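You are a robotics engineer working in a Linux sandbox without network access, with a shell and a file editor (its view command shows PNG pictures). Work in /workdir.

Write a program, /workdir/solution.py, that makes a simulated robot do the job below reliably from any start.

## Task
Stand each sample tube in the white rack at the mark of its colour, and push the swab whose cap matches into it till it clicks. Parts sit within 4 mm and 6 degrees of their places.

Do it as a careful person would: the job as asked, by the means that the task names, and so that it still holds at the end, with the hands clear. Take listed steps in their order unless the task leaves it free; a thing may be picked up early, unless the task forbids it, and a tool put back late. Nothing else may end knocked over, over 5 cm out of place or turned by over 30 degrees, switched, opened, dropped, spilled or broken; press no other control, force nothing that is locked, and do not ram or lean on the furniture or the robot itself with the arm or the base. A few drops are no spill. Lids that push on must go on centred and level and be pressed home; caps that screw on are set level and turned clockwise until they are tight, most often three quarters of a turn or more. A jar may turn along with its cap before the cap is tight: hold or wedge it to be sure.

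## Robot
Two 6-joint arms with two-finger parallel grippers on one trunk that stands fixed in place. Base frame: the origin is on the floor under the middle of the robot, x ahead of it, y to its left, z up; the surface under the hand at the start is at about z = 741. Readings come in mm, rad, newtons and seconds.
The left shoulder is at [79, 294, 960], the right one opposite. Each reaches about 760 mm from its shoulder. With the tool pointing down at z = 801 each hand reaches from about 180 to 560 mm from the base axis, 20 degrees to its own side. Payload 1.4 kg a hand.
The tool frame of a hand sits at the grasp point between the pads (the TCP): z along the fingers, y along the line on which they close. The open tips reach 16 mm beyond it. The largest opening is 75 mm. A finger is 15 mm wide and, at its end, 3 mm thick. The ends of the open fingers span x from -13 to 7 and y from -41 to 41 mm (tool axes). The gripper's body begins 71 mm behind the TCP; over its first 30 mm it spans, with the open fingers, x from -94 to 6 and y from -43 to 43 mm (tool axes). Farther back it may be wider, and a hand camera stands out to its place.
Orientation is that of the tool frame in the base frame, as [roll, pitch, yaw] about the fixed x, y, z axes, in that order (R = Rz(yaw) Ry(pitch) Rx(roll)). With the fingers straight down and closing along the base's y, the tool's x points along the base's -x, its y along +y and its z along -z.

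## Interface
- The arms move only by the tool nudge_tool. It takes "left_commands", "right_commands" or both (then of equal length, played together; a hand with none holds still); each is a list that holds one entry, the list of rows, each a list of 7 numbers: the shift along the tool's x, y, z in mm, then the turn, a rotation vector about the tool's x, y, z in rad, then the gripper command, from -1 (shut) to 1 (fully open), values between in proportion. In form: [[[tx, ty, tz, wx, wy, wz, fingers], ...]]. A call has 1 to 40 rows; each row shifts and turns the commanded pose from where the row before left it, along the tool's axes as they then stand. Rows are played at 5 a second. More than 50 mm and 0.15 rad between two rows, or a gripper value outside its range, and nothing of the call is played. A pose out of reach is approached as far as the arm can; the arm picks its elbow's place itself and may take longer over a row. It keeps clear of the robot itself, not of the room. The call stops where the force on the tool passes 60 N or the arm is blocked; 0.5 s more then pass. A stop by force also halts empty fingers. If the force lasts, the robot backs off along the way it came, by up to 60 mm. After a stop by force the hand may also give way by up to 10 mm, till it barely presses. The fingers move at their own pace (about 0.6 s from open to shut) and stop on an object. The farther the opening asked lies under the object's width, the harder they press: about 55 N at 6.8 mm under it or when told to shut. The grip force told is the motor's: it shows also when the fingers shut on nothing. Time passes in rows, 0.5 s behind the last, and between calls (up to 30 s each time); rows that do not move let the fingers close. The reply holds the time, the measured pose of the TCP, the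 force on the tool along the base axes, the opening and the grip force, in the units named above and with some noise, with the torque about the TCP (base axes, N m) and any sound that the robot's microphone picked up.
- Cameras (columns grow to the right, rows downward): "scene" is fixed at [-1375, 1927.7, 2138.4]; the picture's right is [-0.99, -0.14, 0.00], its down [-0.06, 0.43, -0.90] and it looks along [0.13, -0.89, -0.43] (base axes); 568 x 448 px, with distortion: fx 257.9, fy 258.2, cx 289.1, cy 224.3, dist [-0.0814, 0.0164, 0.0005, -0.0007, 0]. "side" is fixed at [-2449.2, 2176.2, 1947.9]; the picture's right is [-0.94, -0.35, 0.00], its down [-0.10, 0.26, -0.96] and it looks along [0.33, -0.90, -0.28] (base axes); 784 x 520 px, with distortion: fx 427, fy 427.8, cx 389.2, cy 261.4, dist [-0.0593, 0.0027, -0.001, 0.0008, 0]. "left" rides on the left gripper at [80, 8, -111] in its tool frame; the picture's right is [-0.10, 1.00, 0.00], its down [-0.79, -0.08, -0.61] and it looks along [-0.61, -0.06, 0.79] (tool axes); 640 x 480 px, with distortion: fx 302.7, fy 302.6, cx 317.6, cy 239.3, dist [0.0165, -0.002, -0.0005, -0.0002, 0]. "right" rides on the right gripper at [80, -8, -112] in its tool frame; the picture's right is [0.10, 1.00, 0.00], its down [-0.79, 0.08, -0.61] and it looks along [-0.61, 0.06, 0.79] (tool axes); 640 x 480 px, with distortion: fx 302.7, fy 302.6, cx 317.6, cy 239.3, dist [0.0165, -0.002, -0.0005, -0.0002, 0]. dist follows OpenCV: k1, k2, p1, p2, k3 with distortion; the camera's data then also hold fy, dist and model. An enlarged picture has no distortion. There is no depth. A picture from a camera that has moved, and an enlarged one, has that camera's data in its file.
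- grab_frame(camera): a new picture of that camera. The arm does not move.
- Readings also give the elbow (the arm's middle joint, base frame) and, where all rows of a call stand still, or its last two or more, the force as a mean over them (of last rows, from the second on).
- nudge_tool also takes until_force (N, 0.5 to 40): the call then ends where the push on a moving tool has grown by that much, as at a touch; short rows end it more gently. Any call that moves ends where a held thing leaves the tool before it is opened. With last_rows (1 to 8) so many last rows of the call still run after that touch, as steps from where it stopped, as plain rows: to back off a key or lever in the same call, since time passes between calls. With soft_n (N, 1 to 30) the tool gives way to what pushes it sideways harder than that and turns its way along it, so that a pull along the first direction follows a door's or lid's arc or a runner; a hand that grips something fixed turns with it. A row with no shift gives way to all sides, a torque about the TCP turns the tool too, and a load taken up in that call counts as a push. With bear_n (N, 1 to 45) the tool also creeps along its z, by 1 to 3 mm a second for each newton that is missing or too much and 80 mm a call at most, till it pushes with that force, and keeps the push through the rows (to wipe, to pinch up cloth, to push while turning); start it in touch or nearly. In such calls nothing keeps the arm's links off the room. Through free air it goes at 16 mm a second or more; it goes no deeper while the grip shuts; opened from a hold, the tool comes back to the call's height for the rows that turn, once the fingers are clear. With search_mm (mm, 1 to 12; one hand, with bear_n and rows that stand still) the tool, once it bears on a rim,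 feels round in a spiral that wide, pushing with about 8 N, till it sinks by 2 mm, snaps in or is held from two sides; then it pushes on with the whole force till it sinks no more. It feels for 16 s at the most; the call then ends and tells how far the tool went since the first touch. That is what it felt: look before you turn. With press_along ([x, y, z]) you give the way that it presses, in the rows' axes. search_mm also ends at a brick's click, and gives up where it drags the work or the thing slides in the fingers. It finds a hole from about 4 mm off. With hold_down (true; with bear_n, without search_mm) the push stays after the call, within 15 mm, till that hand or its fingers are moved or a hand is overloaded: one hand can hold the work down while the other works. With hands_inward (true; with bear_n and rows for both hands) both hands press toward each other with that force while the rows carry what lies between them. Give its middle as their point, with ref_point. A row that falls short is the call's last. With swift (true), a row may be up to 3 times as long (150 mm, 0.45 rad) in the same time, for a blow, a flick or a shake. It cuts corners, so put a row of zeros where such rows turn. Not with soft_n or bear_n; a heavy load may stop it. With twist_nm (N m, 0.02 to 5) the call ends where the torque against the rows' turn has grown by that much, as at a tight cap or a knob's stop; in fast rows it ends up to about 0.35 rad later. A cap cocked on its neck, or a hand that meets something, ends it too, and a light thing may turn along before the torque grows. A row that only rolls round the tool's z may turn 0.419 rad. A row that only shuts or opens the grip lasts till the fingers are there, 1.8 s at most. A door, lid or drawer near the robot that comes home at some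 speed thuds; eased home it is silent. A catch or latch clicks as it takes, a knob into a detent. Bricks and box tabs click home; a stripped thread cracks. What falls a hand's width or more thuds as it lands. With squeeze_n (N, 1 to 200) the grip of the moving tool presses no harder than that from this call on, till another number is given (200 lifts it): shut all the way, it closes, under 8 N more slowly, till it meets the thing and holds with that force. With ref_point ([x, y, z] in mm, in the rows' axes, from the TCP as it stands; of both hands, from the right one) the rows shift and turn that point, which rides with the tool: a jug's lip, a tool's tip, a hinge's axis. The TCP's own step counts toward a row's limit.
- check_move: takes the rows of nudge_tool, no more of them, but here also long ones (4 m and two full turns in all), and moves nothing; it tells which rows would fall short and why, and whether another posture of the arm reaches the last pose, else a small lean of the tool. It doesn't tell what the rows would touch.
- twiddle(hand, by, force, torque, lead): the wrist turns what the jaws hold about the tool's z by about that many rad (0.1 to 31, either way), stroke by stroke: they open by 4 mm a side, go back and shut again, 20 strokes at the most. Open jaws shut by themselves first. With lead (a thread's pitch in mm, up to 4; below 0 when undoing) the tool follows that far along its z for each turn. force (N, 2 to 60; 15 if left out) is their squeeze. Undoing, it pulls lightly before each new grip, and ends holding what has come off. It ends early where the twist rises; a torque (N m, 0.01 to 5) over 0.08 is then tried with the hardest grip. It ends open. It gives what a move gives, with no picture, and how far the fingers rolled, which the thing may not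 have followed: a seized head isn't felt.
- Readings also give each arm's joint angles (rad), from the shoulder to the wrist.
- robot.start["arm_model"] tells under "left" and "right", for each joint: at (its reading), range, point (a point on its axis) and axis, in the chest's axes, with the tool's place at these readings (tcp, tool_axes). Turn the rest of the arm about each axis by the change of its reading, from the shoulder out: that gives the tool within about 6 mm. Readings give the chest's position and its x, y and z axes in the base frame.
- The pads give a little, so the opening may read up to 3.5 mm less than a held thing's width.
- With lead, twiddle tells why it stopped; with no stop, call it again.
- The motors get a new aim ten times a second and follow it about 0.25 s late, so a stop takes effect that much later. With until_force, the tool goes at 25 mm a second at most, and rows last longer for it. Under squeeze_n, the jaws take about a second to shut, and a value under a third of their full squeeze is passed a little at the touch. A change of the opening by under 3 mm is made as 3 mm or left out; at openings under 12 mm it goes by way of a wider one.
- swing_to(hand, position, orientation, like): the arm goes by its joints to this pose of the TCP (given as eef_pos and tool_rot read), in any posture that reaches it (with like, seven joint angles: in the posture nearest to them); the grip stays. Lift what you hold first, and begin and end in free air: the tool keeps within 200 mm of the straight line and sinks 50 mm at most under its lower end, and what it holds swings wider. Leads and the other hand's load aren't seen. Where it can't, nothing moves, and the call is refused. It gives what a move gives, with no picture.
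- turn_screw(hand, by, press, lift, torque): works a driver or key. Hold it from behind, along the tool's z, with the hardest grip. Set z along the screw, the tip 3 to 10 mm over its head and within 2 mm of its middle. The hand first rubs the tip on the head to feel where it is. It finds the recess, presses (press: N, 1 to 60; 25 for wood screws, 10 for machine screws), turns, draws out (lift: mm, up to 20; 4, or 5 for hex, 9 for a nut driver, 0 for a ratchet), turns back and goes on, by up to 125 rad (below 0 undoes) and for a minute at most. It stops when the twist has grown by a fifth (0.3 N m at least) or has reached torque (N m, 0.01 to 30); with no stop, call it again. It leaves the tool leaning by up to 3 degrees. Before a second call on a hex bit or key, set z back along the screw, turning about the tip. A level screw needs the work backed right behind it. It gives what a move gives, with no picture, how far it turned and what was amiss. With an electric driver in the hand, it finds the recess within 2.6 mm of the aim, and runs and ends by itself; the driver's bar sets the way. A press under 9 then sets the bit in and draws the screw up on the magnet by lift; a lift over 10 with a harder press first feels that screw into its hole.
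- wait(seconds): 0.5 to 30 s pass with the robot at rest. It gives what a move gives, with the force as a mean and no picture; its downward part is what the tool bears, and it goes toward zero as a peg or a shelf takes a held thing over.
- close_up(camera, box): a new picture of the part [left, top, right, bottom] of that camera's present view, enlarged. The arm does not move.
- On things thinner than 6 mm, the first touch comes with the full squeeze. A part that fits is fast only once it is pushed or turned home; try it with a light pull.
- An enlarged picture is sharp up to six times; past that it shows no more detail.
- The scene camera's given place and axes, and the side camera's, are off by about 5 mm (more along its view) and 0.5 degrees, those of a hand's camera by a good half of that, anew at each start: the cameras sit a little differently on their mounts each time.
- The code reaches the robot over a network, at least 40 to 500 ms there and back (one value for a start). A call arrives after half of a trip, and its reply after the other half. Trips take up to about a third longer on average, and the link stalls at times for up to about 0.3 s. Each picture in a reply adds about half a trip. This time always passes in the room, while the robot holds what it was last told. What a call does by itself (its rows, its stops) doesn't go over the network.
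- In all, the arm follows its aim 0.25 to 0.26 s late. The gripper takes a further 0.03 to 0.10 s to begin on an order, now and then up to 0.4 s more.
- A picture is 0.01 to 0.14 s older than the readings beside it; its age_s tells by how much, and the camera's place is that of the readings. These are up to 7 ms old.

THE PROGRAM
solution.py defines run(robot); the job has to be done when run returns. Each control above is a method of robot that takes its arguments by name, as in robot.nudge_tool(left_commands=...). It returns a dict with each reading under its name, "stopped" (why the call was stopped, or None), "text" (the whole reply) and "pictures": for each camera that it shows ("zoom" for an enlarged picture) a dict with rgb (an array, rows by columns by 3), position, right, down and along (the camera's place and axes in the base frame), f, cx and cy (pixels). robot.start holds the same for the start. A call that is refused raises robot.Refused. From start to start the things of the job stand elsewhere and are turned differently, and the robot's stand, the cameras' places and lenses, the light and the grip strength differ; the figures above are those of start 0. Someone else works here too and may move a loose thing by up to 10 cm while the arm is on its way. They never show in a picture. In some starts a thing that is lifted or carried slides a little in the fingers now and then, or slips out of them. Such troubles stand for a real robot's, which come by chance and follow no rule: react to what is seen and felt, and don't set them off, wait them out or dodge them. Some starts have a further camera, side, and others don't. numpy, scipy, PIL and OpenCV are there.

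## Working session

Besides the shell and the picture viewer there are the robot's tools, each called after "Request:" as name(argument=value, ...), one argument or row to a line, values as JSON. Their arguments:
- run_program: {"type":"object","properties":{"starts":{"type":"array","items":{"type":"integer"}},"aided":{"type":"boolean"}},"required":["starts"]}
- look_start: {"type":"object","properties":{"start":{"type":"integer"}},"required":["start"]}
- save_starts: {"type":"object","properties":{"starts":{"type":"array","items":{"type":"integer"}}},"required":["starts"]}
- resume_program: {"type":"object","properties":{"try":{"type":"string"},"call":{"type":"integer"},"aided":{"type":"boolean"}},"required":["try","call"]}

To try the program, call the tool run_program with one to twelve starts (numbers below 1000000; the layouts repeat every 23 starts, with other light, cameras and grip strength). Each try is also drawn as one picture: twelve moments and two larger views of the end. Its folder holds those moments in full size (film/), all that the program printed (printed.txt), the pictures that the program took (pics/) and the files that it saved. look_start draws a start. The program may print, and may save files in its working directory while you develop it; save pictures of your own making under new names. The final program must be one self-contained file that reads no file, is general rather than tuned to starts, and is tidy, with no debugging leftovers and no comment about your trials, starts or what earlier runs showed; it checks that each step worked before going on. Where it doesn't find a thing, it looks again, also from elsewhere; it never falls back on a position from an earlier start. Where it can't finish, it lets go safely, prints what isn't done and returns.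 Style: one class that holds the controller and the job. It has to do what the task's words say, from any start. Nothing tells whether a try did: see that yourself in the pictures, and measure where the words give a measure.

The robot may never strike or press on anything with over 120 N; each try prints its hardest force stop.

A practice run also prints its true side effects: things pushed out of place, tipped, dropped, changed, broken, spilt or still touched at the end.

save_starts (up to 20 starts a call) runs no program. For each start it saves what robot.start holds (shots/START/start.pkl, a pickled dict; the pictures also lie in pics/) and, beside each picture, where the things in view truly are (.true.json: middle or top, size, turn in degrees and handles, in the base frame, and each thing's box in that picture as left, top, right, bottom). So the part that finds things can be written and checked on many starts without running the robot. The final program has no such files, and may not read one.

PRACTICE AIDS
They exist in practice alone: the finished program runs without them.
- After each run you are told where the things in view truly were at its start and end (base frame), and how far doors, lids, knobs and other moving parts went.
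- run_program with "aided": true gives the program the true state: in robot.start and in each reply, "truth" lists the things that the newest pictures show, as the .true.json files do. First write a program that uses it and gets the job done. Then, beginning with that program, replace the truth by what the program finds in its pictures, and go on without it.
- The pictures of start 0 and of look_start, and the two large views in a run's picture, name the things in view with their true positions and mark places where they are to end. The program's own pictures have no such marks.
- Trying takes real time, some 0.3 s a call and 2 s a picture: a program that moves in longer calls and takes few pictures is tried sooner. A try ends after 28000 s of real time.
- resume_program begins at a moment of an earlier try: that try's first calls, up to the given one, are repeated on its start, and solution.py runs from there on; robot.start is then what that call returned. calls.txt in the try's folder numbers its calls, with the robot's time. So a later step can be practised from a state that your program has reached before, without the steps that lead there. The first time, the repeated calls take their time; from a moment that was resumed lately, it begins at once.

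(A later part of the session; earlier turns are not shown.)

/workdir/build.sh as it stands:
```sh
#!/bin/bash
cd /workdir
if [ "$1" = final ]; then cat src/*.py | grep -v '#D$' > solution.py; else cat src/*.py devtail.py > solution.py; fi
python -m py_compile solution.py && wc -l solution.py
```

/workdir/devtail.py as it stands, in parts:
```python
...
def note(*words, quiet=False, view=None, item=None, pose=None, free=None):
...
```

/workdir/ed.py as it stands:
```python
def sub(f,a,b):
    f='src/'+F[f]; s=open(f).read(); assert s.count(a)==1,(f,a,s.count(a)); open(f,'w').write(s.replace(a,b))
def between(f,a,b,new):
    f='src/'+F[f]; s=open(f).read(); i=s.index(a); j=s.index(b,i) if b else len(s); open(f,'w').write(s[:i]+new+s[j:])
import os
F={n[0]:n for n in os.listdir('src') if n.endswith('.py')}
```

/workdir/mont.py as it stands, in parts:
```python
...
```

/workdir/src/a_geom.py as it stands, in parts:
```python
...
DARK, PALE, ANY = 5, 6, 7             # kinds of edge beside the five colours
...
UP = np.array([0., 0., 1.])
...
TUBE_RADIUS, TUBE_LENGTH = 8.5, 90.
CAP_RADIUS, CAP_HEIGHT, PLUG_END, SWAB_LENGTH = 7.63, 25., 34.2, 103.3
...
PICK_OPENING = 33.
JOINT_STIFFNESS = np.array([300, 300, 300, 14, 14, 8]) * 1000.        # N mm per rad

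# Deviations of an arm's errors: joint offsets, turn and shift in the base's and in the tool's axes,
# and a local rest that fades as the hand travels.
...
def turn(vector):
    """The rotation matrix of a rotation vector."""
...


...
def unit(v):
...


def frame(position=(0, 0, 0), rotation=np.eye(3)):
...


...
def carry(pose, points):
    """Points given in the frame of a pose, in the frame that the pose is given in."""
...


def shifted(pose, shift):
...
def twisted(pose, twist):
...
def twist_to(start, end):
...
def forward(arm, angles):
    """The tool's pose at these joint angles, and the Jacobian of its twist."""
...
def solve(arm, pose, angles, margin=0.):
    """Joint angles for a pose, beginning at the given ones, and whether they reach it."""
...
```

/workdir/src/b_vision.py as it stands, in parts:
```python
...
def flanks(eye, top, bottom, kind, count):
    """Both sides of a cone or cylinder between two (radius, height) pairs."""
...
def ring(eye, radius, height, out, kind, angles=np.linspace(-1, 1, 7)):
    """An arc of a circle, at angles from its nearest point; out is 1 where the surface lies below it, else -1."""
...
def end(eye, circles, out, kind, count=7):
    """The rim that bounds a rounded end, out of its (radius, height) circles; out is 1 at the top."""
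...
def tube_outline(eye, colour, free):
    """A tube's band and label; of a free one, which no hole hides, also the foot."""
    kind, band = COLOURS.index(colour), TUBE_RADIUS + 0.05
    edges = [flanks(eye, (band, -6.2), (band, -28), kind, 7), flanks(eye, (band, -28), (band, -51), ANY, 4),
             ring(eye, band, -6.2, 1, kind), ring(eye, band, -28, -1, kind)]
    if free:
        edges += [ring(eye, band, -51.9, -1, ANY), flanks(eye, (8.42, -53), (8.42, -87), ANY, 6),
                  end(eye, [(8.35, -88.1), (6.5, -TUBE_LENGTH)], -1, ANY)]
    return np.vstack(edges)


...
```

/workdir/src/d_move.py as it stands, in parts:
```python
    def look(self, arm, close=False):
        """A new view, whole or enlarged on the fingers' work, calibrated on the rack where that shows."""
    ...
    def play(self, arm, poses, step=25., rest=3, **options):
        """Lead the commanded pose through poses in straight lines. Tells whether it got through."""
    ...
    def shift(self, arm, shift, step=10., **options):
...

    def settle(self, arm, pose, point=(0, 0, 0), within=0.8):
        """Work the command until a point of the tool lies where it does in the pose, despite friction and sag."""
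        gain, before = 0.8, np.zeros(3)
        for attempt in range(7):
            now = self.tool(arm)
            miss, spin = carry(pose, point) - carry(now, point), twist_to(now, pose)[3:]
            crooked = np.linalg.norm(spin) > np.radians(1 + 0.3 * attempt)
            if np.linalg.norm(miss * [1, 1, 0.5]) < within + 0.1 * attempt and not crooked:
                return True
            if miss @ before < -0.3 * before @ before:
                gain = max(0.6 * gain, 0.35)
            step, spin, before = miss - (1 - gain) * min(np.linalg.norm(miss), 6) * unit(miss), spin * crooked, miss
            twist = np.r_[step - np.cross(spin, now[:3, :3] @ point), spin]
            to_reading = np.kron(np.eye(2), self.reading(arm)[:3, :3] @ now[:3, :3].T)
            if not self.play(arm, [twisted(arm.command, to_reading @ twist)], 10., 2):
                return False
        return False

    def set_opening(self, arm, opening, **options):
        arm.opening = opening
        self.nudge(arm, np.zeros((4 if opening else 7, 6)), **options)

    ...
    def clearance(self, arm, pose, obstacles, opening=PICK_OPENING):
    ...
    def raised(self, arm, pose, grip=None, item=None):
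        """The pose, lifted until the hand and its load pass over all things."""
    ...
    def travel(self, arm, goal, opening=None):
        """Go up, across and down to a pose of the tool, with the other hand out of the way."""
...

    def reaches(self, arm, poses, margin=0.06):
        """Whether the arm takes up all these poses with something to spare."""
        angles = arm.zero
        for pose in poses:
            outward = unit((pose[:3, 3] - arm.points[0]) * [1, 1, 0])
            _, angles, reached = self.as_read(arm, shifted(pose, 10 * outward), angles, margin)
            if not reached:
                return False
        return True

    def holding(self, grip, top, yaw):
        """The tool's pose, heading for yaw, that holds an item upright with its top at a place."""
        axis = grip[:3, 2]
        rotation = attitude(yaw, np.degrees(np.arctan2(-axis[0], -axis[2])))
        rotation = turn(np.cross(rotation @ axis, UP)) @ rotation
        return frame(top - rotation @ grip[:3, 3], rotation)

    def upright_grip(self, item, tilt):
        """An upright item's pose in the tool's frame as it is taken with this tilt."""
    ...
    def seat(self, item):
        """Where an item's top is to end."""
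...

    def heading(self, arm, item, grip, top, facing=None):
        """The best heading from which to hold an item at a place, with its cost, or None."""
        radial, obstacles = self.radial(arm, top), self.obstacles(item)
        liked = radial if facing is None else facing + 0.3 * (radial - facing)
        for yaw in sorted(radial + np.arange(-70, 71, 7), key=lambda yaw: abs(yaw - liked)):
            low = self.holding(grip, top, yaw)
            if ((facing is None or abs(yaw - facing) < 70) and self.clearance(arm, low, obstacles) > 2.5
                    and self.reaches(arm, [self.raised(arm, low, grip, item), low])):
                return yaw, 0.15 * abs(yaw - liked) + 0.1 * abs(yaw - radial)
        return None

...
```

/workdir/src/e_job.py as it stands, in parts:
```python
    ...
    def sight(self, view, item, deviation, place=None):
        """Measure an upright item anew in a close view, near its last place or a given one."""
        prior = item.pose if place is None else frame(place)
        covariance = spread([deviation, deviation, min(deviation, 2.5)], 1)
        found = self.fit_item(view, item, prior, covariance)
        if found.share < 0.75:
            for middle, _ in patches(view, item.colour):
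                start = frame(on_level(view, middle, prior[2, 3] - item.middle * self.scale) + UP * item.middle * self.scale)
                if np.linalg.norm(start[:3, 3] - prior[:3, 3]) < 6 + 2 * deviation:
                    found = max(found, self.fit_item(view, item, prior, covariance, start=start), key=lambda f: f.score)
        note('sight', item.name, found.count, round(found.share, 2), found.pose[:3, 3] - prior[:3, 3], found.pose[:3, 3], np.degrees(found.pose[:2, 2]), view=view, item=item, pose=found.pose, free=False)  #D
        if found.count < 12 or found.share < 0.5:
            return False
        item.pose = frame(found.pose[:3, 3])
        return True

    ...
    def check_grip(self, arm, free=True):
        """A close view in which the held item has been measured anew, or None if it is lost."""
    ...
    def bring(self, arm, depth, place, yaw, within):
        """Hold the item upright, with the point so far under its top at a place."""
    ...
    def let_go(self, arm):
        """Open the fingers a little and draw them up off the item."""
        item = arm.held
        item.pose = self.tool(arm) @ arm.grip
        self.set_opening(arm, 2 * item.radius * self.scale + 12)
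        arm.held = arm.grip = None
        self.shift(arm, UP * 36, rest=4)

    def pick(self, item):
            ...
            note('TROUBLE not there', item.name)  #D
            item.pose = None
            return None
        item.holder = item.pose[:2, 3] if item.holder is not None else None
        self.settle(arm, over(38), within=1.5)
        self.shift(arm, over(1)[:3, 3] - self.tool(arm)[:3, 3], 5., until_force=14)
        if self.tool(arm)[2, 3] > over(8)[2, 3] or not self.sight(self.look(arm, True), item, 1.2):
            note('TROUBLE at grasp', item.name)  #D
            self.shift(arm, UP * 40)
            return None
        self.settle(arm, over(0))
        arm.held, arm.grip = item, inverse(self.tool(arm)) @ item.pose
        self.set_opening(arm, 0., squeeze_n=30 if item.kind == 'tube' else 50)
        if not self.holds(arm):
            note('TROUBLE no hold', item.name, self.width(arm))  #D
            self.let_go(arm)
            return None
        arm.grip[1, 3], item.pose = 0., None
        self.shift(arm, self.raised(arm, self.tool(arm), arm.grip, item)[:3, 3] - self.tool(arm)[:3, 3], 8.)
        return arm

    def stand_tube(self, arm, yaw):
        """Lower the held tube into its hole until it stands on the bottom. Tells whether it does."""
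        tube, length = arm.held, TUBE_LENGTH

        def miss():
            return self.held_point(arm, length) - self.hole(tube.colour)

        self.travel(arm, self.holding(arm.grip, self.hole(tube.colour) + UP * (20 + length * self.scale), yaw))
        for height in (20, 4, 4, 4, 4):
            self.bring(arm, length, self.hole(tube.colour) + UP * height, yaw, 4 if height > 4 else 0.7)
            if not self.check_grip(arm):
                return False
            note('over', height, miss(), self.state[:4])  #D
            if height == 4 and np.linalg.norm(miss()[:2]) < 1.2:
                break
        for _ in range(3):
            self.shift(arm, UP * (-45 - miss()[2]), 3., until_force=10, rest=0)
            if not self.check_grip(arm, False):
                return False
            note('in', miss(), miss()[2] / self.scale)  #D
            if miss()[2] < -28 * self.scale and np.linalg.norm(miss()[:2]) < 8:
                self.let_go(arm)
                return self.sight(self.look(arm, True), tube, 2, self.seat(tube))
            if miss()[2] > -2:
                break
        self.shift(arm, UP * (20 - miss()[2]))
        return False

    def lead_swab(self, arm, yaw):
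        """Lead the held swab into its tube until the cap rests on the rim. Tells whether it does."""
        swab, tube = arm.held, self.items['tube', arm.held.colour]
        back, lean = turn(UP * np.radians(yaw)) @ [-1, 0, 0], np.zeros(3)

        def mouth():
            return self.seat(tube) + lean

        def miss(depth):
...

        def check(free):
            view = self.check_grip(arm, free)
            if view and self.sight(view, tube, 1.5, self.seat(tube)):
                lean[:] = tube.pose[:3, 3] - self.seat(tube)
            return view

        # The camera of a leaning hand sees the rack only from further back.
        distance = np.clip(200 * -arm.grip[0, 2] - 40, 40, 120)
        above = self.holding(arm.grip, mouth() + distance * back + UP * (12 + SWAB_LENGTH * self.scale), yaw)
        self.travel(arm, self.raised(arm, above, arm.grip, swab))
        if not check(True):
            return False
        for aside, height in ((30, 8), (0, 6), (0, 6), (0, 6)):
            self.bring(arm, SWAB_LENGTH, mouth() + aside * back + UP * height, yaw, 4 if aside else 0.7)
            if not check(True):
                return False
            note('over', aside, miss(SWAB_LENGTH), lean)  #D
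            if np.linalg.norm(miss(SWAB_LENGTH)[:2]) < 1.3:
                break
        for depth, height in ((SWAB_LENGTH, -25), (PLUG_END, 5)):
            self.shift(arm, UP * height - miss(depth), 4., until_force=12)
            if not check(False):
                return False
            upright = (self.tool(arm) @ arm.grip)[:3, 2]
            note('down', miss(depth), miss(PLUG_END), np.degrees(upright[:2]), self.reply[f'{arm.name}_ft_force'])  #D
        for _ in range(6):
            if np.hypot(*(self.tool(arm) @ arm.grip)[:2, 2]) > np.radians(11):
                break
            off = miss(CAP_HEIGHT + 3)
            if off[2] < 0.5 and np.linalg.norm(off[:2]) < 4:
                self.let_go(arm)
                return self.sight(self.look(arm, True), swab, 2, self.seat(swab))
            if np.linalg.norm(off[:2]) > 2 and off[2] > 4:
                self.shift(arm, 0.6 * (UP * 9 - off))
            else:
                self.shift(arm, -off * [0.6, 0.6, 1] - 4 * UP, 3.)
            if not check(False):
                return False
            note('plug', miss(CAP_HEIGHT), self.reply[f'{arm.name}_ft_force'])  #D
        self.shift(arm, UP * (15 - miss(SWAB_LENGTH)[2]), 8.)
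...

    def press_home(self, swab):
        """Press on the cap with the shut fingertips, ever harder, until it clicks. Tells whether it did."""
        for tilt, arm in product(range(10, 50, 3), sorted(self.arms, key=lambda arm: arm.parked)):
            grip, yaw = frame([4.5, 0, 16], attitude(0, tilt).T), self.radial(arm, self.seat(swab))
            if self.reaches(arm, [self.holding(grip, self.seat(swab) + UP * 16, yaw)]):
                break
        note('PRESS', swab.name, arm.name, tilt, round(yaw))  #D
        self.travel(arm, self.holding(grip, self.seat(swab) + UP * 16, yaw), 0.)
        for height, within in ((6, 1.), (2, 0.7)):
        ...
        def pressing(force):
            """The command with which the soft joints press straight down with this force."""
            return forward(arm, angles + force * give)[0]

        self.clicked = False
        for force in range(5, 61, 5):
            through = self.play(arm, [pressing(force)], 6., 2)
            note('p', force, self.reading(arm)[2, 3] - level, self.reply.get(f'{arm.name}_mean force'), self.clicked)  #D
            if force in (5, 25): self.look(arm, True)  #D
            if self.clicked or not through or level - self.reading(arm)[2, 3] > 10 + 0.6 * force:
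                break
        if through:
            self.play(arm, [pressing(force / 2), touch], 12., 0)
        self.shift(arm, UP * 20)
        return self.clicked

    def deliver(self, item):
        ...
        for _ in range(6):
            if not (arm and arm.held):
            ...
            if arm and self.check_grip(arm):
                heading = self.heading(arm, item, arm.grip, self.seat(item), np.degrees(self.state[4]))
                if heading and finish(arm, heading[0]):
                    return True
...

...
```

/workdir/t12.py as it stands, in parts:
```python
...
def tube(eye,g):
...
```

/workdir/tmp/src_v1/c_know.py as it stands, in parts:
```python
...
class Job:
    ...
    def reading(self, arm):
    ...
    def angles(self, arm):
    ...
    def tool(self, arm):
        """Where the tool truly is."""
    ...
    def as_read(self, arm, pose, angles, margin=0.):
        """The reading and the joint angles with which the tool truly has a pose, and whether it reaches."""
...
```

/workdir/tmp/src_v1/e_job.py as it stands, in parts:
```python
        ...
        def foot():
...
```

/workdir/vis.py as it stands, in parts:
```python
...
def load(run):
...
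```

```bash
cd /workdir && for s in 46 47 50; do echo == $s; grep -E "PRESS|True$" runs/012_start$s/notes.txt | cut -c1-100; done; grep -n -A32 "PICK yellow swab" runs/012_start50/notes.txt | cut -d: -f2- | cut -c1-150; grep -A14 "PRESS" runs/012_start50/notes.txt | head -15 | cut -c1-150;  grep -A6 "PICK purple" runs/012_start48/notes.txt | cut -c1-150
```

```text
== 46
[316 503s] PRESS purple swab right 10 37
[331 520s] p 20 -6.900000000000091 [-1.13, -1.04, 23.95] True
[333 523s] PRESS blue swab left 10 -37
[347 545s] p 10 -4.300000000000068 [-2.25, 2.55, 13.91] True
[349 548s] PRESS green swab left 10 -32
[359 559s] p 5 -2.5 [0.56, 0.59, 14.23] True
[362 563s] PRESS yellow swab left 10 -27
[374 576s] p 15 -4.399999999999977 [-0.47, 0.8, 12.9] True
[376 579s] PRESS red swab left 10 -21
[385 589s] p 5 -2.5 [1.05, -0.07, 13.54] True
== 47
[334 542s] PRESS purple swab right 10 29
[344 556s] p 5 -2.400000000000091 [-1.58, -0.61, 12.36] True
[347 559s] PRESS blue swab right 10 33
[359 574s] p 5 -2.2000000000000455 [2.8, 1.8, 11.62] True
[362 578s] PRESS green swab right 10 38
[371 589s] p 5 -2.3999999999999773 [-0.9, -0.43, 12.72] True
[374 593s] PRESS yellow swab left 10 -36
[385 612s] p 5 -2.8999999999999773 [1.84, -1.62, 13.96] True
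[388 616s] PRESS red swab left 10 -31
[399 629s] p 5 -2.1000000000000227 [-1.39, 1.81, 11.19] True
== 50
[346 542s] PRESS purple swab right 22 33
[367 567s] p 35 -15.300000000000068 [0.09, 0.04, 31.62] True
[369 571s] PRESS blue swab left 16 -31
[393 606s] p 35 -16.0 [-0.35, -0.5, 29.22] True
[395 610s] PRESS green swab left 10 -26
[413 631s] p 25 -8.900000000000091 [-2.0, 1.18, 25.97] True
[416 634s] PRESS yellow swab left 10 -21
[432 653s] p 25 -7.699999999999932 [-1.33, -0.16, 26.26] True
[435 656s] PRESS red swab left 10 -16
[452 675s] p 30 -10.799999999999955 [1.94, -0.34, 28.46] True
[285 459s] PICK yellow swab right 49 30 17
170-[288 466s] sight yellow swab 29 0.91 [ 7.09  4.43 -0.01] [ 613.75 -142.25  855.98] [0.03 0.24]
171-[291 470s] sight yellow swab 31 0.97 [-0.7   0.78 -0.07] [ 613.06 -141.47  855.91] [-0.19  0.38]
172-[295 479s] grip yellow swab 36 0.8 5 [-8.14  0.67 -0.28] lean [49.    0.92] w 15.7
173-[298 485s] grip yellow swab 37 0.82 5 [-8.02  0.5  -0.46] lean [48.99  0.75] w 15.7
174-[298 485s] sight yellow tube 13 0.36 [0.72 0.18 0.59] [487.31 130.96 844.37] [-0.77  1.7 ]
175-[301 489s] grip yellow swab 39 0.85 5 [-6.38  0.21 -3.72] lean [47.69  0.5 ] w 15.7
176-[301 489s] sight yellow tube 15 0.79 [ 0.59 -1.16  1.27] [487.18 129.63 845.04] [ 0.19 -0.06]
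177-[301 489s] over 30 [-28.66  -6.64   7.52] [ 0.59 -1.16  1.27]
178-[304 492s] grip yellow swab 40 0.85 1 [-6.25  0.2  -3.95] lean [47.58  0.46] w 15.7
179-[304 492s] sight yellow tube 0 0.0 [0. 0. 0.] [486.59 130.78 843.77] [0. 0.]
180-[304 492s] over 0 [-0.24  0.21  6.35] [ 0.59 -1.16  1.27]
 the force on the tool changed by as much as was asked; the commanded pose now lies on the row's line, as far along as the tool got"] None
182-[306 495s] grip yellow swab 21 0.95 1 [-7.73  0.62 -2.46] lean [53.26  1.58] w 15.7
183-[306 495s] sight yellow tube 0 0.0 [0. 0. 0.] [486.59 130.78 843.77] [0. 0.]
184-[306 495s] down [2.83 0.16 0.32] [ 5.7   2.18 70.92] [2.33 1.63] [-3.8, -4.9, -1.3]
 the force on the tool changed by as much as was asked; the commanded pose now lies on the row's line, as far along as the tool got"] None
186-[308 497s] grip yellow swab 19 0.86 1 [-8.89  0.74 -0.59] lean [60.26  1.66] w 15.7
187-[308 497s] sight yellow tube 0 0.0 [0. 0. 0.] [486.59 130.78 843.77] [0. 0.]
188-[308 497s] down [ 7.92  3.5  71.87] [ 7.92  3.5  71.87] [6.97 2.69] [-5.3, -6.1, -1.8]
189-[310 499s] grip yellow swab 20 0.91 1 [-9.01  0.69 -0.21] lean [61.05  1.88] w 15.7
190-[310 499s] sight yellow tube 24 0.96 [-1.98 -3.97  0.37] [484.6  126.82 844.15] [-1.53 -2.73]
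191-[310 499s] plug [ 9.4   4.18 40.31] [-1.2, -0.9, 2.4]
192-[312 501s] grip yellow swab 20 0.91 1 [-9.01  0.67 -0.18] lean [61.06  1.76] w 15.7
193-[312 501s] sight yellow tube 34 0.97 [-1.58 -1.75  0.82] [485.01 129.04 844.6 ] [-0.21 -1.27]
194-[312 501s] plug [ 8.12  3.07 25.68] [0.8, 0.5, 1.3]
195-[314 503s] grip yellow swab 21 0.95 1 [-8.98  0.68 -0.31] lean [60.21  1.73] w 15.7
196-[314 503s] sight yellow tube 34 0.94 [-2.21  1.1   1.49] [484.38 131.88 845.26] [ 0.52 -0.05]
197-[314 503s] plug [ 6.46  1.36 15.15] [4.8, 2.9, 0.6]
198-[316 505s] grip yellow swab 21 0.95 1 [-8.98  0.67 -0.29] lean [59.83  1.66] w 15.7
199-[316 505s] sight yellow tube 34 0.94 [-2.18  1.38  2.08] [484.41 132.17 845.85] [ 0.54 -0.09]
200-[316 505s] plug [ 5.28  0.92 11.23] [7.0, 5.0, -0.6]
201-[318 506s] grip yellow swab 21 0.95 1 [-8.85  0.57 -0.52] lean [58.94  1.37] w 15.7
[346 542s] PRESS purple swab right 22 33
[349 546s] sight purple swab 32 1.0 [ 0.72 -0.04  0.47] [505.19  -5.51 870.06] [ 0.66 -0.11]
[351 548s] sight purple swab 32 1.0 [0.71 0.   0.37] [505.3   -5.67 870.09] [ 0.47 -0.05]
[359 558s] p 5 -2.0 [-2.94, -1.39, 7.79] False
[361 560s] p 10 -3.300000000000068 [-1.57, -0.37, 13.11] False
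[362 561s] p 15 -4.600000000000023 [0.9, 0.99, 18.29] False
[363 563s] p 20 -7.300000000000068 [0.08, 0.32, 21.05] False
[364 564s] p 25 -8.700000000000045 [-1.74, -0.77, 25.46] False
[366 566s] p 30 -14.100000000000023 [-1.67, -0.76, 26.1] False
[367 566s] reply ['heard: snap'] None
[367 567s] p 35 -15.300000000000068 [0.09, 0.04, 31.62] True
[369 571s] PRESS blue swab left 16 -31
[374 583s] sight blue swab 32 1.0 [0.7  0.25 0.18] [499.04  41.84 870.11] [0.06 0.02]
[382 592s] sight blue swab 32 1.0 [ 0.19 -0.18  0.27] [499.19  40.96 870.55] [-0.14 -0.05]
[385 597s] p 5 -2.1000000000000227 [3.75, -1.96, 9.79] False
[75 133s] PICK purple tube left 49 -19 -27
[78 140s] sight purple tube 36 1.0 [ 2.31 -0.25 -1.47] [510.98 148.77 835.44] [-0.71  0.29]
[83 147s] sight purple tube 34 0.94 [ 1.04 -0.07 -1.4 ] [512.03 148.7  834.04] [-0.16  0.23]
[89 159s] grip purple tube 47 0.89 1 [-8.72  0.26 -8.49] lean [45.43  0.08] w 16.5
[89 159s] TROUBLE finish purple tube None
[90 159s] grip purple tube 46 0.87 1 [-8.29  0.31 -9.21] lean [45.05  0.12] w 16.5
[90 159s] TROUBLE finish purple tube None
```

```bash
cd /workdir && python t22.py 012_start50 297 309 | cut -c1-200; cat > t25.py <<'EOF'
exec(open('off.py').read())
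class R: pass
D={}
for run in ['012_start46','012_start47','012_start50','012_start48']:
    L=pickle.load(open(f'runs/{run}/log.pkl','rb'))
    r=R(); r.start=L[0][2]; job=Job(r); prev={a.name:(job.reading(a),job.angles(a)) for a in job.arms}
    for i,(n,kw,o) in enumerate(L):
        if n!='nudge_tool': continue
        job.reply=o
        for arm in job.arms:
            if arm.name+'_commands' in kw:
                cmd=prev[arm.name][0]; q=prev[arm.name][1]; q0=solve(arm,cmd,q)[0]; qc=q0; path=[]
                for row in kw[arm.name+'_commands'][0]:
                    if any(row[:6]):
                        cmd=cmd@frame(row[:3],turn(row[3:6])); qc=solve(arm,cmd,qc)[0]; P,J=forward(arm,qc); qc=qc+np.linalg.solve(J,twist_to(P,cmd)); path.append(qc)
                P,J=forward(arm,q0); q0=q0+np.linalg.solve(J,twist_to(P,prev[arm.name][0]))
                q1=solve(arm,job.reading(arm),job.angles(arm))[0];P,J=forward(arm,q1); q1=q1+np.linalg.solve(J,twist_to(P,job.reading(arm)))
                bad='stopped in' in o['text'] or o[arm.name+'_ft_force'][2]>5 or any(kw[arm.name+'_commands'][0][-1][:6])
                D.setdefault((run,arm.name),[]).append((i,np.array(path).reshape(-1,6)-q0,q1-q0,bad))
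            prev[arm.name]=job.reading(arm),job.angles(arm)
pickle.dump(D,open('tmp/play.pkl','wb'))
EOF
python t25.py; cat > t26.py <<'EOF'
import pickle,numpy as np
np.set_printoptions(precision=1,suppress=True,linewidth=200)
D=pickle.load(open('tmp/play.pkl','rb'))
B=np.arange(0,20.1,.5)[:,None]/1000
for k,seq in D.items():
    lag=np.zeros((len(B),6)); E=[]; pb=False
    for i,path,dq,bad in seq:
        l0=lag.copy(); last=np.zeros(6)
        for p in path: lag=np.clip(lag+p-last,-B,B); last=p
        if not bad and not pb and len(path) and np.abs(last).max()<0.15: E.append(last-(lag-l0)-dq)
        pb=bad
    if not E: continue
    r=np.sqrt(np.mean(np.square(E),0))*1000
    print(k,len(E),'b',B[r.argmin(0),0]*1000,'rms',r.min(0),'rms0',r[0])
EOF
python t26.py
```

```text
297 20 cmd [-229.1  237.8    1.8    0.6   -1.6  -12. ] got [-230.   237.3    5.9    0.9   -1.7  -11. ] dqc [ 782 -208  300   17  720  712] dq [ 780 -222  307   10  703  695] [-1.0, -3.1, 0.0]
298 close_up
299 11 cmd [ 78.3  22.4 -33.   -0.6   0.2  -1.2] got [ 76.9  18.7 -33.5  -0.7   0.3  -2.5] dqc [-106  290 -316    1  -55  -74] dq [-105  283 -306    9  -36  -54] [-4.4, -5.7, -2.1]
300 3 cmd [ 1.1  3.9 -0.1  0.   0.   0. ] got [ 2.6  5.5 -0.1  0.4 -0.3  0.1] dqc [  3  18 -29  13   2   3] dq [  2  21 -29   2   0   0] [-4.4, -6.4, -1.0]
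301 close_up
302 6 cmd [30.4  7.  -1.  -0.9  1.6  1.2] got [30.8  7.9 -0.7 -0.9  1.7  1. ] dqc [ -43  156 -282  136  -51  -44] dq [ -44  169 -311  153  -51  -39] [-6.2, -6.6, -0.8]
303 3 cmd [ 0.8  0.2 -0.4  0.   0.   0. ] got [ 1.   0.7 -0.2 -0.1  0.1 -0.1] dqc [-1  4 -6  1 -1 -1] dq [  0   7 -12   6   0  -2] [1.2, 1.2, 1.4]
304 close_up
305 11 cmd [  0.4   0.1 -31.4   0.    0.    0. ] got [ 5.6  1.8 -6.6  1.  -2.8 -0.1] dqc [   0   -6  135 -130    0    0] dq [   2  -31  113 -135   19  -15] [-3.8, -4.9, -1.3]
306 close_up
307 20 cmd [ -2.1  -0.2 -66.2   0.    0.    0. ] got [ 3.1  1.2  0.7  1.  -2.  -0.4] dqc [   3   27  215 -241    2    2] dq [  2 -19  56 -73  20  -6] [-5.3, -6.1, -1.8]
308 close_up
309 8 cmd [ -1.5  -0.3 -41.9   0.    0.    0. ] got [ -2.5  -2.6 -41.6  -0.3   0.3  -0.1] dqc [   2   14  142 -156    1    1] dq [   0    8  147 -147    1    2] [-1.2, -0.9, 2.4]
('012_start46', 'left') 69 b [0.5 4.  2.5 7.  4.  5.5] rms [1.2 2.6 3.4 3.3 1.2 1.2] rms0 [1.2 3.9 4.5 5.7 1.8 2.4]
('012_start46', 'right') 57 b [0.  4.5 2.5 7.  4.  8. ] rms [1.3 2.9 5.8 4.1 1.9 1.7] rms0 [1.3 5.2 7.  8.3 2.9 4. ]
('012_start47', 'left') 47 b [0.  4.5 2.5 6.5 2.5 6. ] rms [1.3 2.7 4.2 2.9 1.6 1.3] rms0 [1.3 4.4 5.4 6.6 2.3 3.5]
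('012_start47', 'right') 98 b [0.  4.5 2.5 7.  8.5 8. ] rms [1.6 2.8 4.4 3.1 1.6 1.7] rms0 [1.6 4.8 5.5 7.2 3.1 4.4]
('012_start50', 'left') 74 b [ 0.5  4.   2.5  8.5 15.   9. ] rms [1.5 4.3 8.8 5.2 1.3 1.4] rms0 [1.5 5.9 9.5 8.9 1.6 2.1]
('012_start50', 'right') 72 b [0.  4.  2.5 7.5 1.5 6. ] rms [1.3 3.3 6.5 7.4 1.8 1.3] rms0 [ 1.3  5.   7.1 10.2  2.   2.1]
('012_start48', 'left') 25 b [0.  3.  5.  9.5 8.  5. ] rms [1.4 2.7 2.9 2.6 1.4 2.1] rms0 [1.4 3.9 6.6 8.1 4.  2.6]
```

```bash
cd /workdir && python show.py 012_start50 "[298,301,304,306,308,310]" "crop=(220,0,420,200),cols=6,k=1.3"; grep -hE "over 0|down" runs/012_start4[67]/notes.txt runs/012_start50/notes.txt | cut -c1-110
```

```text
[170 277s] over 0 [0.49 0.61 7.05] [-0.13 -0.1   0.12]
[172 279s] down [ 1.48 -0.02  1.02] [ 0.09 -0.28 70.95] [-1.14 -0.21] [-5.3, -5.2, -2.3]
[174 284s] down [2.11 0.17 6.  ] [2.11 0.17 6.  ] [0.92 0.7 ] [-0.3, -0.3, 1.7]
[203 334s] over 0 [0.68 0.07 5.53] [ 0.61 -0.12 -0.62]
[205 337s] down [  3.04  -0.31 -21.94] [ 2.98 -0.55 48.04] [-0.05 -0.2 ] [-0.5, -0.4, 3.2]
[207 341s] down [ 0.91 -0.16  4.75] [ 0.91 -0.16  4.75] [ 0.32 -0.17] [0.1, 0.2, 3.0]
[235 385s] over 0 [0.39 1.07 6.61] [-0.09  0.16 -0.76]
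[237 387s] down [ 6.66 -0.81  0.91] [ 1.32 -0.97 70.62] [-4.38 -0.13] [-6.0, -5.5, -2.4]
[239 392s] down [ 1.4  -0.04  6.95] [ 1.4  -0.04  6.95] [-2.22  0.6 ] [-0.5, 0.5, 2.3]
[269 435s] over 0 [ 1.6  -1.62  6.13] [ 0.31  0.1  -0.12]
[273 439s] over 0 [-0.38 -0.16  6.97] [ 0.28  0.14 -0.14]
[275 442s] down [  1.47  -0.64 -23.73] [ 0.45  0.23 46.21] [-0.83  0.71] [0.5, 0.5, 1.8]
[277 446s] down [0.6  0.33 3.43] [0.6  0.33 3.43] [-3.05 -0.4 ] [-2.3, -2.2, 0.9]
[304 487s] over 0 [-0.18  1.42  6.84] [ 0.46 -1.35 -0.84]
[307 489s] over 0 [-0.33  0.04  5.4 ] [ 0.52 -1.2  -0.38]
[309 492s] down [  1.68  -1.36 -23.66] [ 0.7  -0.76 46.32] [-0.81  0.49] [-0.8, 0.7, 1.4]
[311 496s] down [1.71 0.29 4.31] [1.71 0.29 4.31] [-0.06 -0.42] [-0.4, 0.1, 1.3]
[169 296s] over 0 [ 1.77 -1.52  6.9 ] [-0.    0.46 -0.26]
[173 300s] over 0 [-0.85  1.57  7.64] [-0.1   0.39 -0.25]
[180 309s] over 0 [ 0.51 -0.86  4.32] [ 0.14  0.4  -0.48]
[182 312s] down [ -1.1   -1.82 -23.37] [ 0.39 -1.01 43.42] [1.28 0.7 ] [1.1, -0.1, 1.6]
[184 316s] down [ 0.91 -0.85  4.58] [ 0.91 -0.85  4.58] [1.65 0.95] [1.2, 0.0, 1.5]
[219 369s] over 0 [-1.76  1.43  5.06] [ 1.71 -2.2  -0.2 ]
[221 371s] over 0 [ 0.66 -0.48  5.43] [ 1.69 -2.06 -0.07]
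[223 374s] down [  6.83   1.24 -19.91] [ 1.44  1.45 46.76] [-4.62  0.18] [-1.5, -0.5, 2.2]
[225 378s] down [0.88 1.29 4.51] [0.88 1.29 4.51] [-2.97  0.04] [0.5, 0.4, 1.8]
[253 421s] over 0 [-0.7   1.13  6.38] [ 0.46  0.14 -0.57]
[258 427s] over 0 [0.52 0.11 5.59] [ 0.32  0.15 -0.46]
[260 430s] down [  1.44  -0.03 -22.8 ] [-0.71 -0.75 44.03] [-1.84 -0.62] [-0.9, -0.2, 2.0]
[262 434s] down [ 1.67 -0.72  3.29] [ 1.67 -0.72  3.29] [-1.97 -0.1 ] [0.7, 1.3, 1.6]
[289 474s] over 0 [-0.51  0.62  5.44] [ 0.47 -0.14 -0.42]
[291 478s] down [  2.76  -2.32 -20.72] [-0.23 -2.27 46.14] [-2.56  0.04] [0.8, -1.0, 1.1]
[293 482s] down [ 2.52 -0.38  2.58] [ 2.52 -0.38  2.58] [-2.85 -0.2 ] [-0.1, 0.4, 0.8]
[322 525s] over 0 [ 1.5  -0.01  4.  ] [-0.34 -0.05  0.54]
[325 528s] over 0 [ 0.39 -0.9   6.39] [-0.21  0.08  0.25]
[327 530s] down [ 1.71 -2.32 -0.13] [-0.34 -1.84 66.74] [-1.75  0.42] [-5.1, -6.0, -1.9]
[329 535s] down [ 0.55 -0.48  5.95] [ 0.55 -0.48  5.95] [-0.64  1.16] [-1.0, -0.1, 2.8]
[178 292s] over 0 [0.81 0.28 5.7 ] [ 0.34 -2.3   0.5 ]
[180 295s] down [  0.3   -2.52 -27.78] [-0.18 -1.34 42.81] [-0.38  0.95] [3.3, 3.7, 1.1]
[182 299s] down [1.2  0.47 8.39] [1.2  0.47 8.39] [0.06 0.91] [-1.0, -0.5, 2.5]
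[207 340s] over 0 [ 0.21 -0.73  6.51] [ 1.98 -0.98  2.52]
[209 343s] down [ -1.58  -1.74 -26.59] [-1.78 -0.78 44.05] [-0.16  0.78] [-2.5, -4.0, 0.3]
[211 347s] down [-1.19 -1.39  4.92] [-1.19 -1.39  4.92] [-0.56  0.58] [0.4, 1.5, 2.8]
[240 393s] over 0 [-0.87 -0.39  5.09] [-0.95  0.7   0.21]
[242 396s] down [ -2.22  -0.96 -23.82] [-1.68  0.27 46.81] [0.43 1.  ] [-4.5, -4.6, -1.1]
[244 399s] down [0.17 1.11 5.51] [0.17 1.11 5.51] [0.32 0.84] [-0.8, -0.4, 2.2]
[272 441s] over 0 [ 2.49 -0.97  7.14] [-1.4   1.28 -0.48]
[276 445s] over 0 [-0.09 -1.13  5.46] [-1.51  1.87 -0.36]
[278 447s] down [8.03 1.15 1.78] [ 3.09  0.96 72.25] [-4.01 -0.15] [-6.9, -4.9, -2.3]
[280 452s] down [ 0.79 -0.12  8.32] [ 0.79 -0.12  8.32] [-2.37  0.58] [-0.3, 0.0, 1.7]
[304 492s] over 0 [-0.24  0.21  6.35] [ 0.59 -1.16  1.27]
[306 495s] down [2.83 0.16 0.32] [ 5.7   2.18 70.92] [2.33 1.63] [-3.8, -4.9, -1.3]
[308 497s] down [ 7.92  3.5  71.87] [ 7.92  3.5  71.87] [6.97 2.69] [-5.3, -6.1, -1.8]
[331 523s] over 0 [-0.46 -0.62  6.58] [0. 0. 0.]
[333 526s] down [  1.29   0.65 -27.71] [ 1.98  1.63 42.97] [0.56 0.8 ] [-0.4, -0.5, 1.6]
[335 530s] down [0.75 2.12 4.67] [0.75 2.12 4.67] [0.69 0.74] [-1.8, -0.6, 1.6]
```

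View /workdir/tmp/s.png

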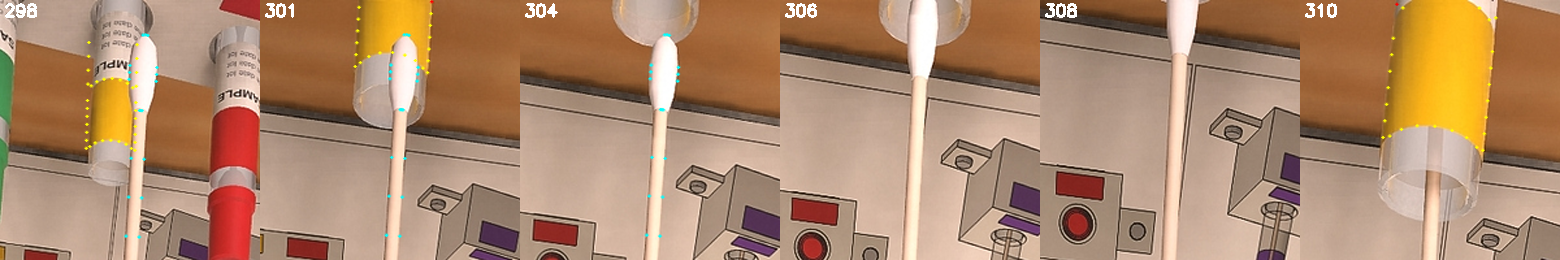

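```bash
cd /workdir && python - <<'EOF'
from ed import *
sub('a',"# N mm per rad\n","# N mm per rad\nLIFT_SLACK = np.array([0, 0, -0.005, 0.014, 0, 0])                    # rad lost to friction as a descent turns upward\n")
between('d',"    def settle(","    def set_opening(",'''    def lift(self, arm, height):
        """Go straight up after a descent."""
        slack = forward(arm, self.angles(arm))[1] @ LIFT_SLACK
        start = shifted(twisted(arm.command, slack), UP)
        return self.play(arm, [start, shifted(start, UP * height)], 8.)

    def settle(self, arm, pose, point=(0, 0, 0), within=0.8):
        """Work the command until a point of the tool lies where it does in the pose.

        Each correction ends from above, so that the joints' friction acts as it will on the way down.
        """
        gain, before = 1., np.zeros(3)
        for attempt in range(6):
            now = self.tool(arm)
            miss, spin = carry(pose, point) - carry(now, point), twist_to(now, pose)[3:]
            crooked = np.linalg.norm(spin) > np.radians(1 + 0.3 * attempt)
            note('settle', attempt, miss, np.degrees(spin))  #D
            if np.linalg.norm(miss * [1, 1, 0.4]) < within + 0.12 * attempt and not crooked:
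                return True
            if miss @ before < -0.3 * before @ before:
                gain = max(0.6 * gain, 0.35)
            spin, before = spin * crooked, miss
            twist = np.r_[gain * miss - np.cross(spin, now[:3, :3] @ point), spin]
            aim = twisted(arm.command, np.kron(np.eye(2), self.reading(arm)[:3, :3] @ now[:3, :3].T) @ twist)
            if not self.play(arm, [shifted(aim, UP * 7), aim], 10., 2):
                return False
        return False

''')
sub('b',"             ring(eye, band, -6.2, 1, kind), ring(eye, band, -28, -1, kind)]\n    if free:\n        edges += [ring(eye, band, -51.9, -1, ANY), flanks(eye, (8.42, -53), (8.42, -87), ANY, 6),\n                  end(eye, [(8.35, -88.1), (6.5, -TUBE_LENGTH)], -1, ANY)]\n    return np.vstack(edges)",
"""             ring(eye, band, -6.2, 1, kind), ring(eye, band, -28, -1, kind)]
    if not free:
        return np.vstack(edges + [ring(eye, 8.4, 0, 1, ANY, np.pi + np.linspace(-1.4, 1.4, 11))])
    return np.vstack(edges + [ring(eye, band, -51.9, -1, ANY), flanks(eye, (8.42, -53), (8.42, -87), ANY, 6),
                              end(eye, [(8.35, -88.1), (6.5, -TUBE_LENGTH)], -1, ANY)])""")
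sub('b',"A tube's band and label; of a free one, which no hole hides, also the foot.","A tube's band and label, with the rim of one in a hole and the foot of a free one.")
between('d',"    def reaches(","    def holding(",'''    def reaches(self, arm, poses, spare=10.):
        """Whether the arm takes up all these poses, with so many mm of reach to spare."""
        angles = arm.zero
        for pose in poses:
            outward = unit((pose[:3, 3] - arm.points[0]) * [1, 1, 0])
            _, angles, reached = self.as_read(arm, shifted(pose, spare * outward), angles, 0.006 * np.clip(spare, 2, 10))
            if not reached:
                return False
        return True

''')
between('d',"    def heading(",None,'''    def heading(self, arm, item, grip, top, spare, facing=None):
        """The best heading from which to hold an item at a place, with its cost, or None."""
        radial, obstacles = self.radial(arm, top), self.obstacles(item)
        liked = radial if facing is None else facing + 0.3 * (radial - facing)
        for yaw in sorted(radial + np.arange(-70, 71, 7), key=lambda yaw: abs(yaw - liked)):
            low = self.holding(grip, top, yaw)
            if ((facing is None or abs(yaw - facing) < 70) and self.clearance(arm, low, obstacles) > min(spare / 4, 2.5)
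                    and self.reaches(arm, [self.raised(arm, low, grip, item), low], spare)):
                return yaw, 0.15 * abs(yaw - liked) + 0.1 * abs(yaw - radial)
        return None

    def seating(self, arm, item, grip, spares):
        """The heading from which to seat a held item, with the first of the spares that allows one, or None."""
        headings = (self.heading(arm, item, grip, self.seat(item), spare, np.degrees(self.state[4])) for spare in spares)
        return next(filter(None, headings), None)

    def plan(self, item):
        """The hand, the grip and the heading with which to take an upright item so that it can be seated."""
        plans = []
        for spare, tilt, arm in product((22, 8), (25, 31, 37, 18, 43, 49, 55, 61), self.arms):
            cost = abs(tilt - 25) + 0.03 * np.linalg.norm((item.pose[:3, 3] - arm.points[0])[:2]) - 0.7 * spare
            if all(cost < plan.cost for plan in plans):
                grip = self.upright_grip(item, tilt)
                take = self.heading(arm, item, grip, item.pose[:3, 3], spare)
                put = take and self.seating(arm, item, grip, [spare])
                if put:
                    plans.append(SimpleNamespace(arm=arm, grip=grip, yaw=take[0], cost=cost + take[1] + put[1]))
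                    plans[-1].tilt, plans[-1].put = tilt, put[0]  #D
        return min(plans, key=lambda plan: plan.cost, default=None)

''')
sub('e',"heading = self.heading(arm, item, arm.grip, self.seat(item), np.degrees(self.state[4]))","heading = self.seating(arm, item, arm.grip, (15, 5, -5, -20))")
sub('e',"        self.shift(arm, UP * 36, rest=4)\n","        self.lift(arm, 36)\n")
sub('e',"            self.shift(arm, UP * 40)\n","            self.lift(arm, 40)\n")
sub('e',"        self.shift(arm, self.raised(arm, self.tool(arm), arm.grip, item)[:3, 3] - self.tool(arm)[:3, 3], 8.)\n","        self.lift(arm, self.raised(arm, self.tool(arm), arm.grip, item)[2, 3] - self.tool(arm)[2, 3])\n")
sub('e',"        self.shift(arm, UP * (20 - miss()[2]))\n","        self.lift(arm, 25 - miss()[2])\n")
sub('e',"min(deviation, 2.5)], 1)","min(0.6 * deviation, 2.5)], 1)")
sub('e',"if found.count < 12 or found.share < 0.5:","if found.score < 4 or found.count < 9:")
between('e',"        def check(free):","    def press_home(",'''        def check(free):
            view = self.check_grip(arm, free)
            if view and self.sight(view, tube, 2.5, self.seat(tube) if view.on_rack else mouth()):
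                lean[:] = tube.pose[:3, 3] - self.seat(tube)
            return view

        # The camera of a leaning hand sees the rack only from further back.
        distance = np.clip(260 * -arm.grip[0, 2] - 70, 40, 140)
        above = self.holding(arm.grip, mouth() + distance * back + UP * (12 + SWAB_LENGTH * self.scale), yaw)
        self.travel(arm, above)
        if not check(True):
            return False
        for aside, height in ((30, 12), (bias, 6), (bias, 6), (bias, 6)):
            self.bring(arm, SWAB_LENGTH, mouth() + aside * back + UP * height, yaw, 4 if height > 6 else 0.7)
            if not check(True):
                return False
            note('over', aside, miss(SWAB_LENGTH), lean)  #D
            if np.linalg.norm((miss(SWAB_LENGTH) - bias * back)[:2]) < 1.3:
                break
        self.shift(arm, UP * (-12 - miss(SWAB_LENGTH)[2]), 4., rest=2)
        note('dip', miss(SWAB_LENGTH), self.reply[f'{arm.name}_ft_force']); self.look(arm, True)  #D
        if miss(SWAB_LENGTH)[2] < -6:
            self.shift(arm, UP * 5 - miss(PLUG_END), 4., until_force=12)
            for _ in range(6):
                if not check(False) or np.hypot(*(self.tool(arm) @ arm.grip)[:2, 2]) > np.radians(11):
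                    break
                off = miss(CAP_HEIGHT + 3)
                note('plug', miss(CAP_HEIGHT), np.degrees((self.tool(arm) @ arm.grip)[:2, 2]), self.reply[f'{arm.name}_ft_force'])  #D
                if off[2] < 0.5 and np.linalg.norm(off[:2]) < 4:
                    self.let_go(arm)
                    return self.sight(self.look(arm, True), swab, 2, self.seat(swab))
                if np.linalg.norm(off[:2]) > 2.2 and off[2] > 4:
                    self.settle(arm, shifted(self.tool(arm), UP * 10 - off))
                else:
                    self.shift(arm, -off * [0.6, 0.6, 1] - 4 * UP, 3.)
        self.lift(arm, 20 - miss(SWAB_LENGTH)[2])
        return False

''')
sub('e',"    def lead_swab(self, arm, yaw):","    def lead_swab(self, arm, yaw, bias):")
sub('e',"    def stand_tube(self, arm, yaw):","    def stand_tube(self, arm, yaw, bias):")
sub('e',"""        for _ in range(6):
            if not (arm and arm.held):""","""        for bias in (0, 0, -2, 2, 0, -3, 3):
            if not (arm and arm.held):""")
sub('e',"finish(arm, heading[0])","finish(arm, heading[0], bias)")
sub('e',"            if force in (5, 25): self.look(arm, True)  #D\n","")
EOF
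./build.sh
```

```text
1068 solution.py
```

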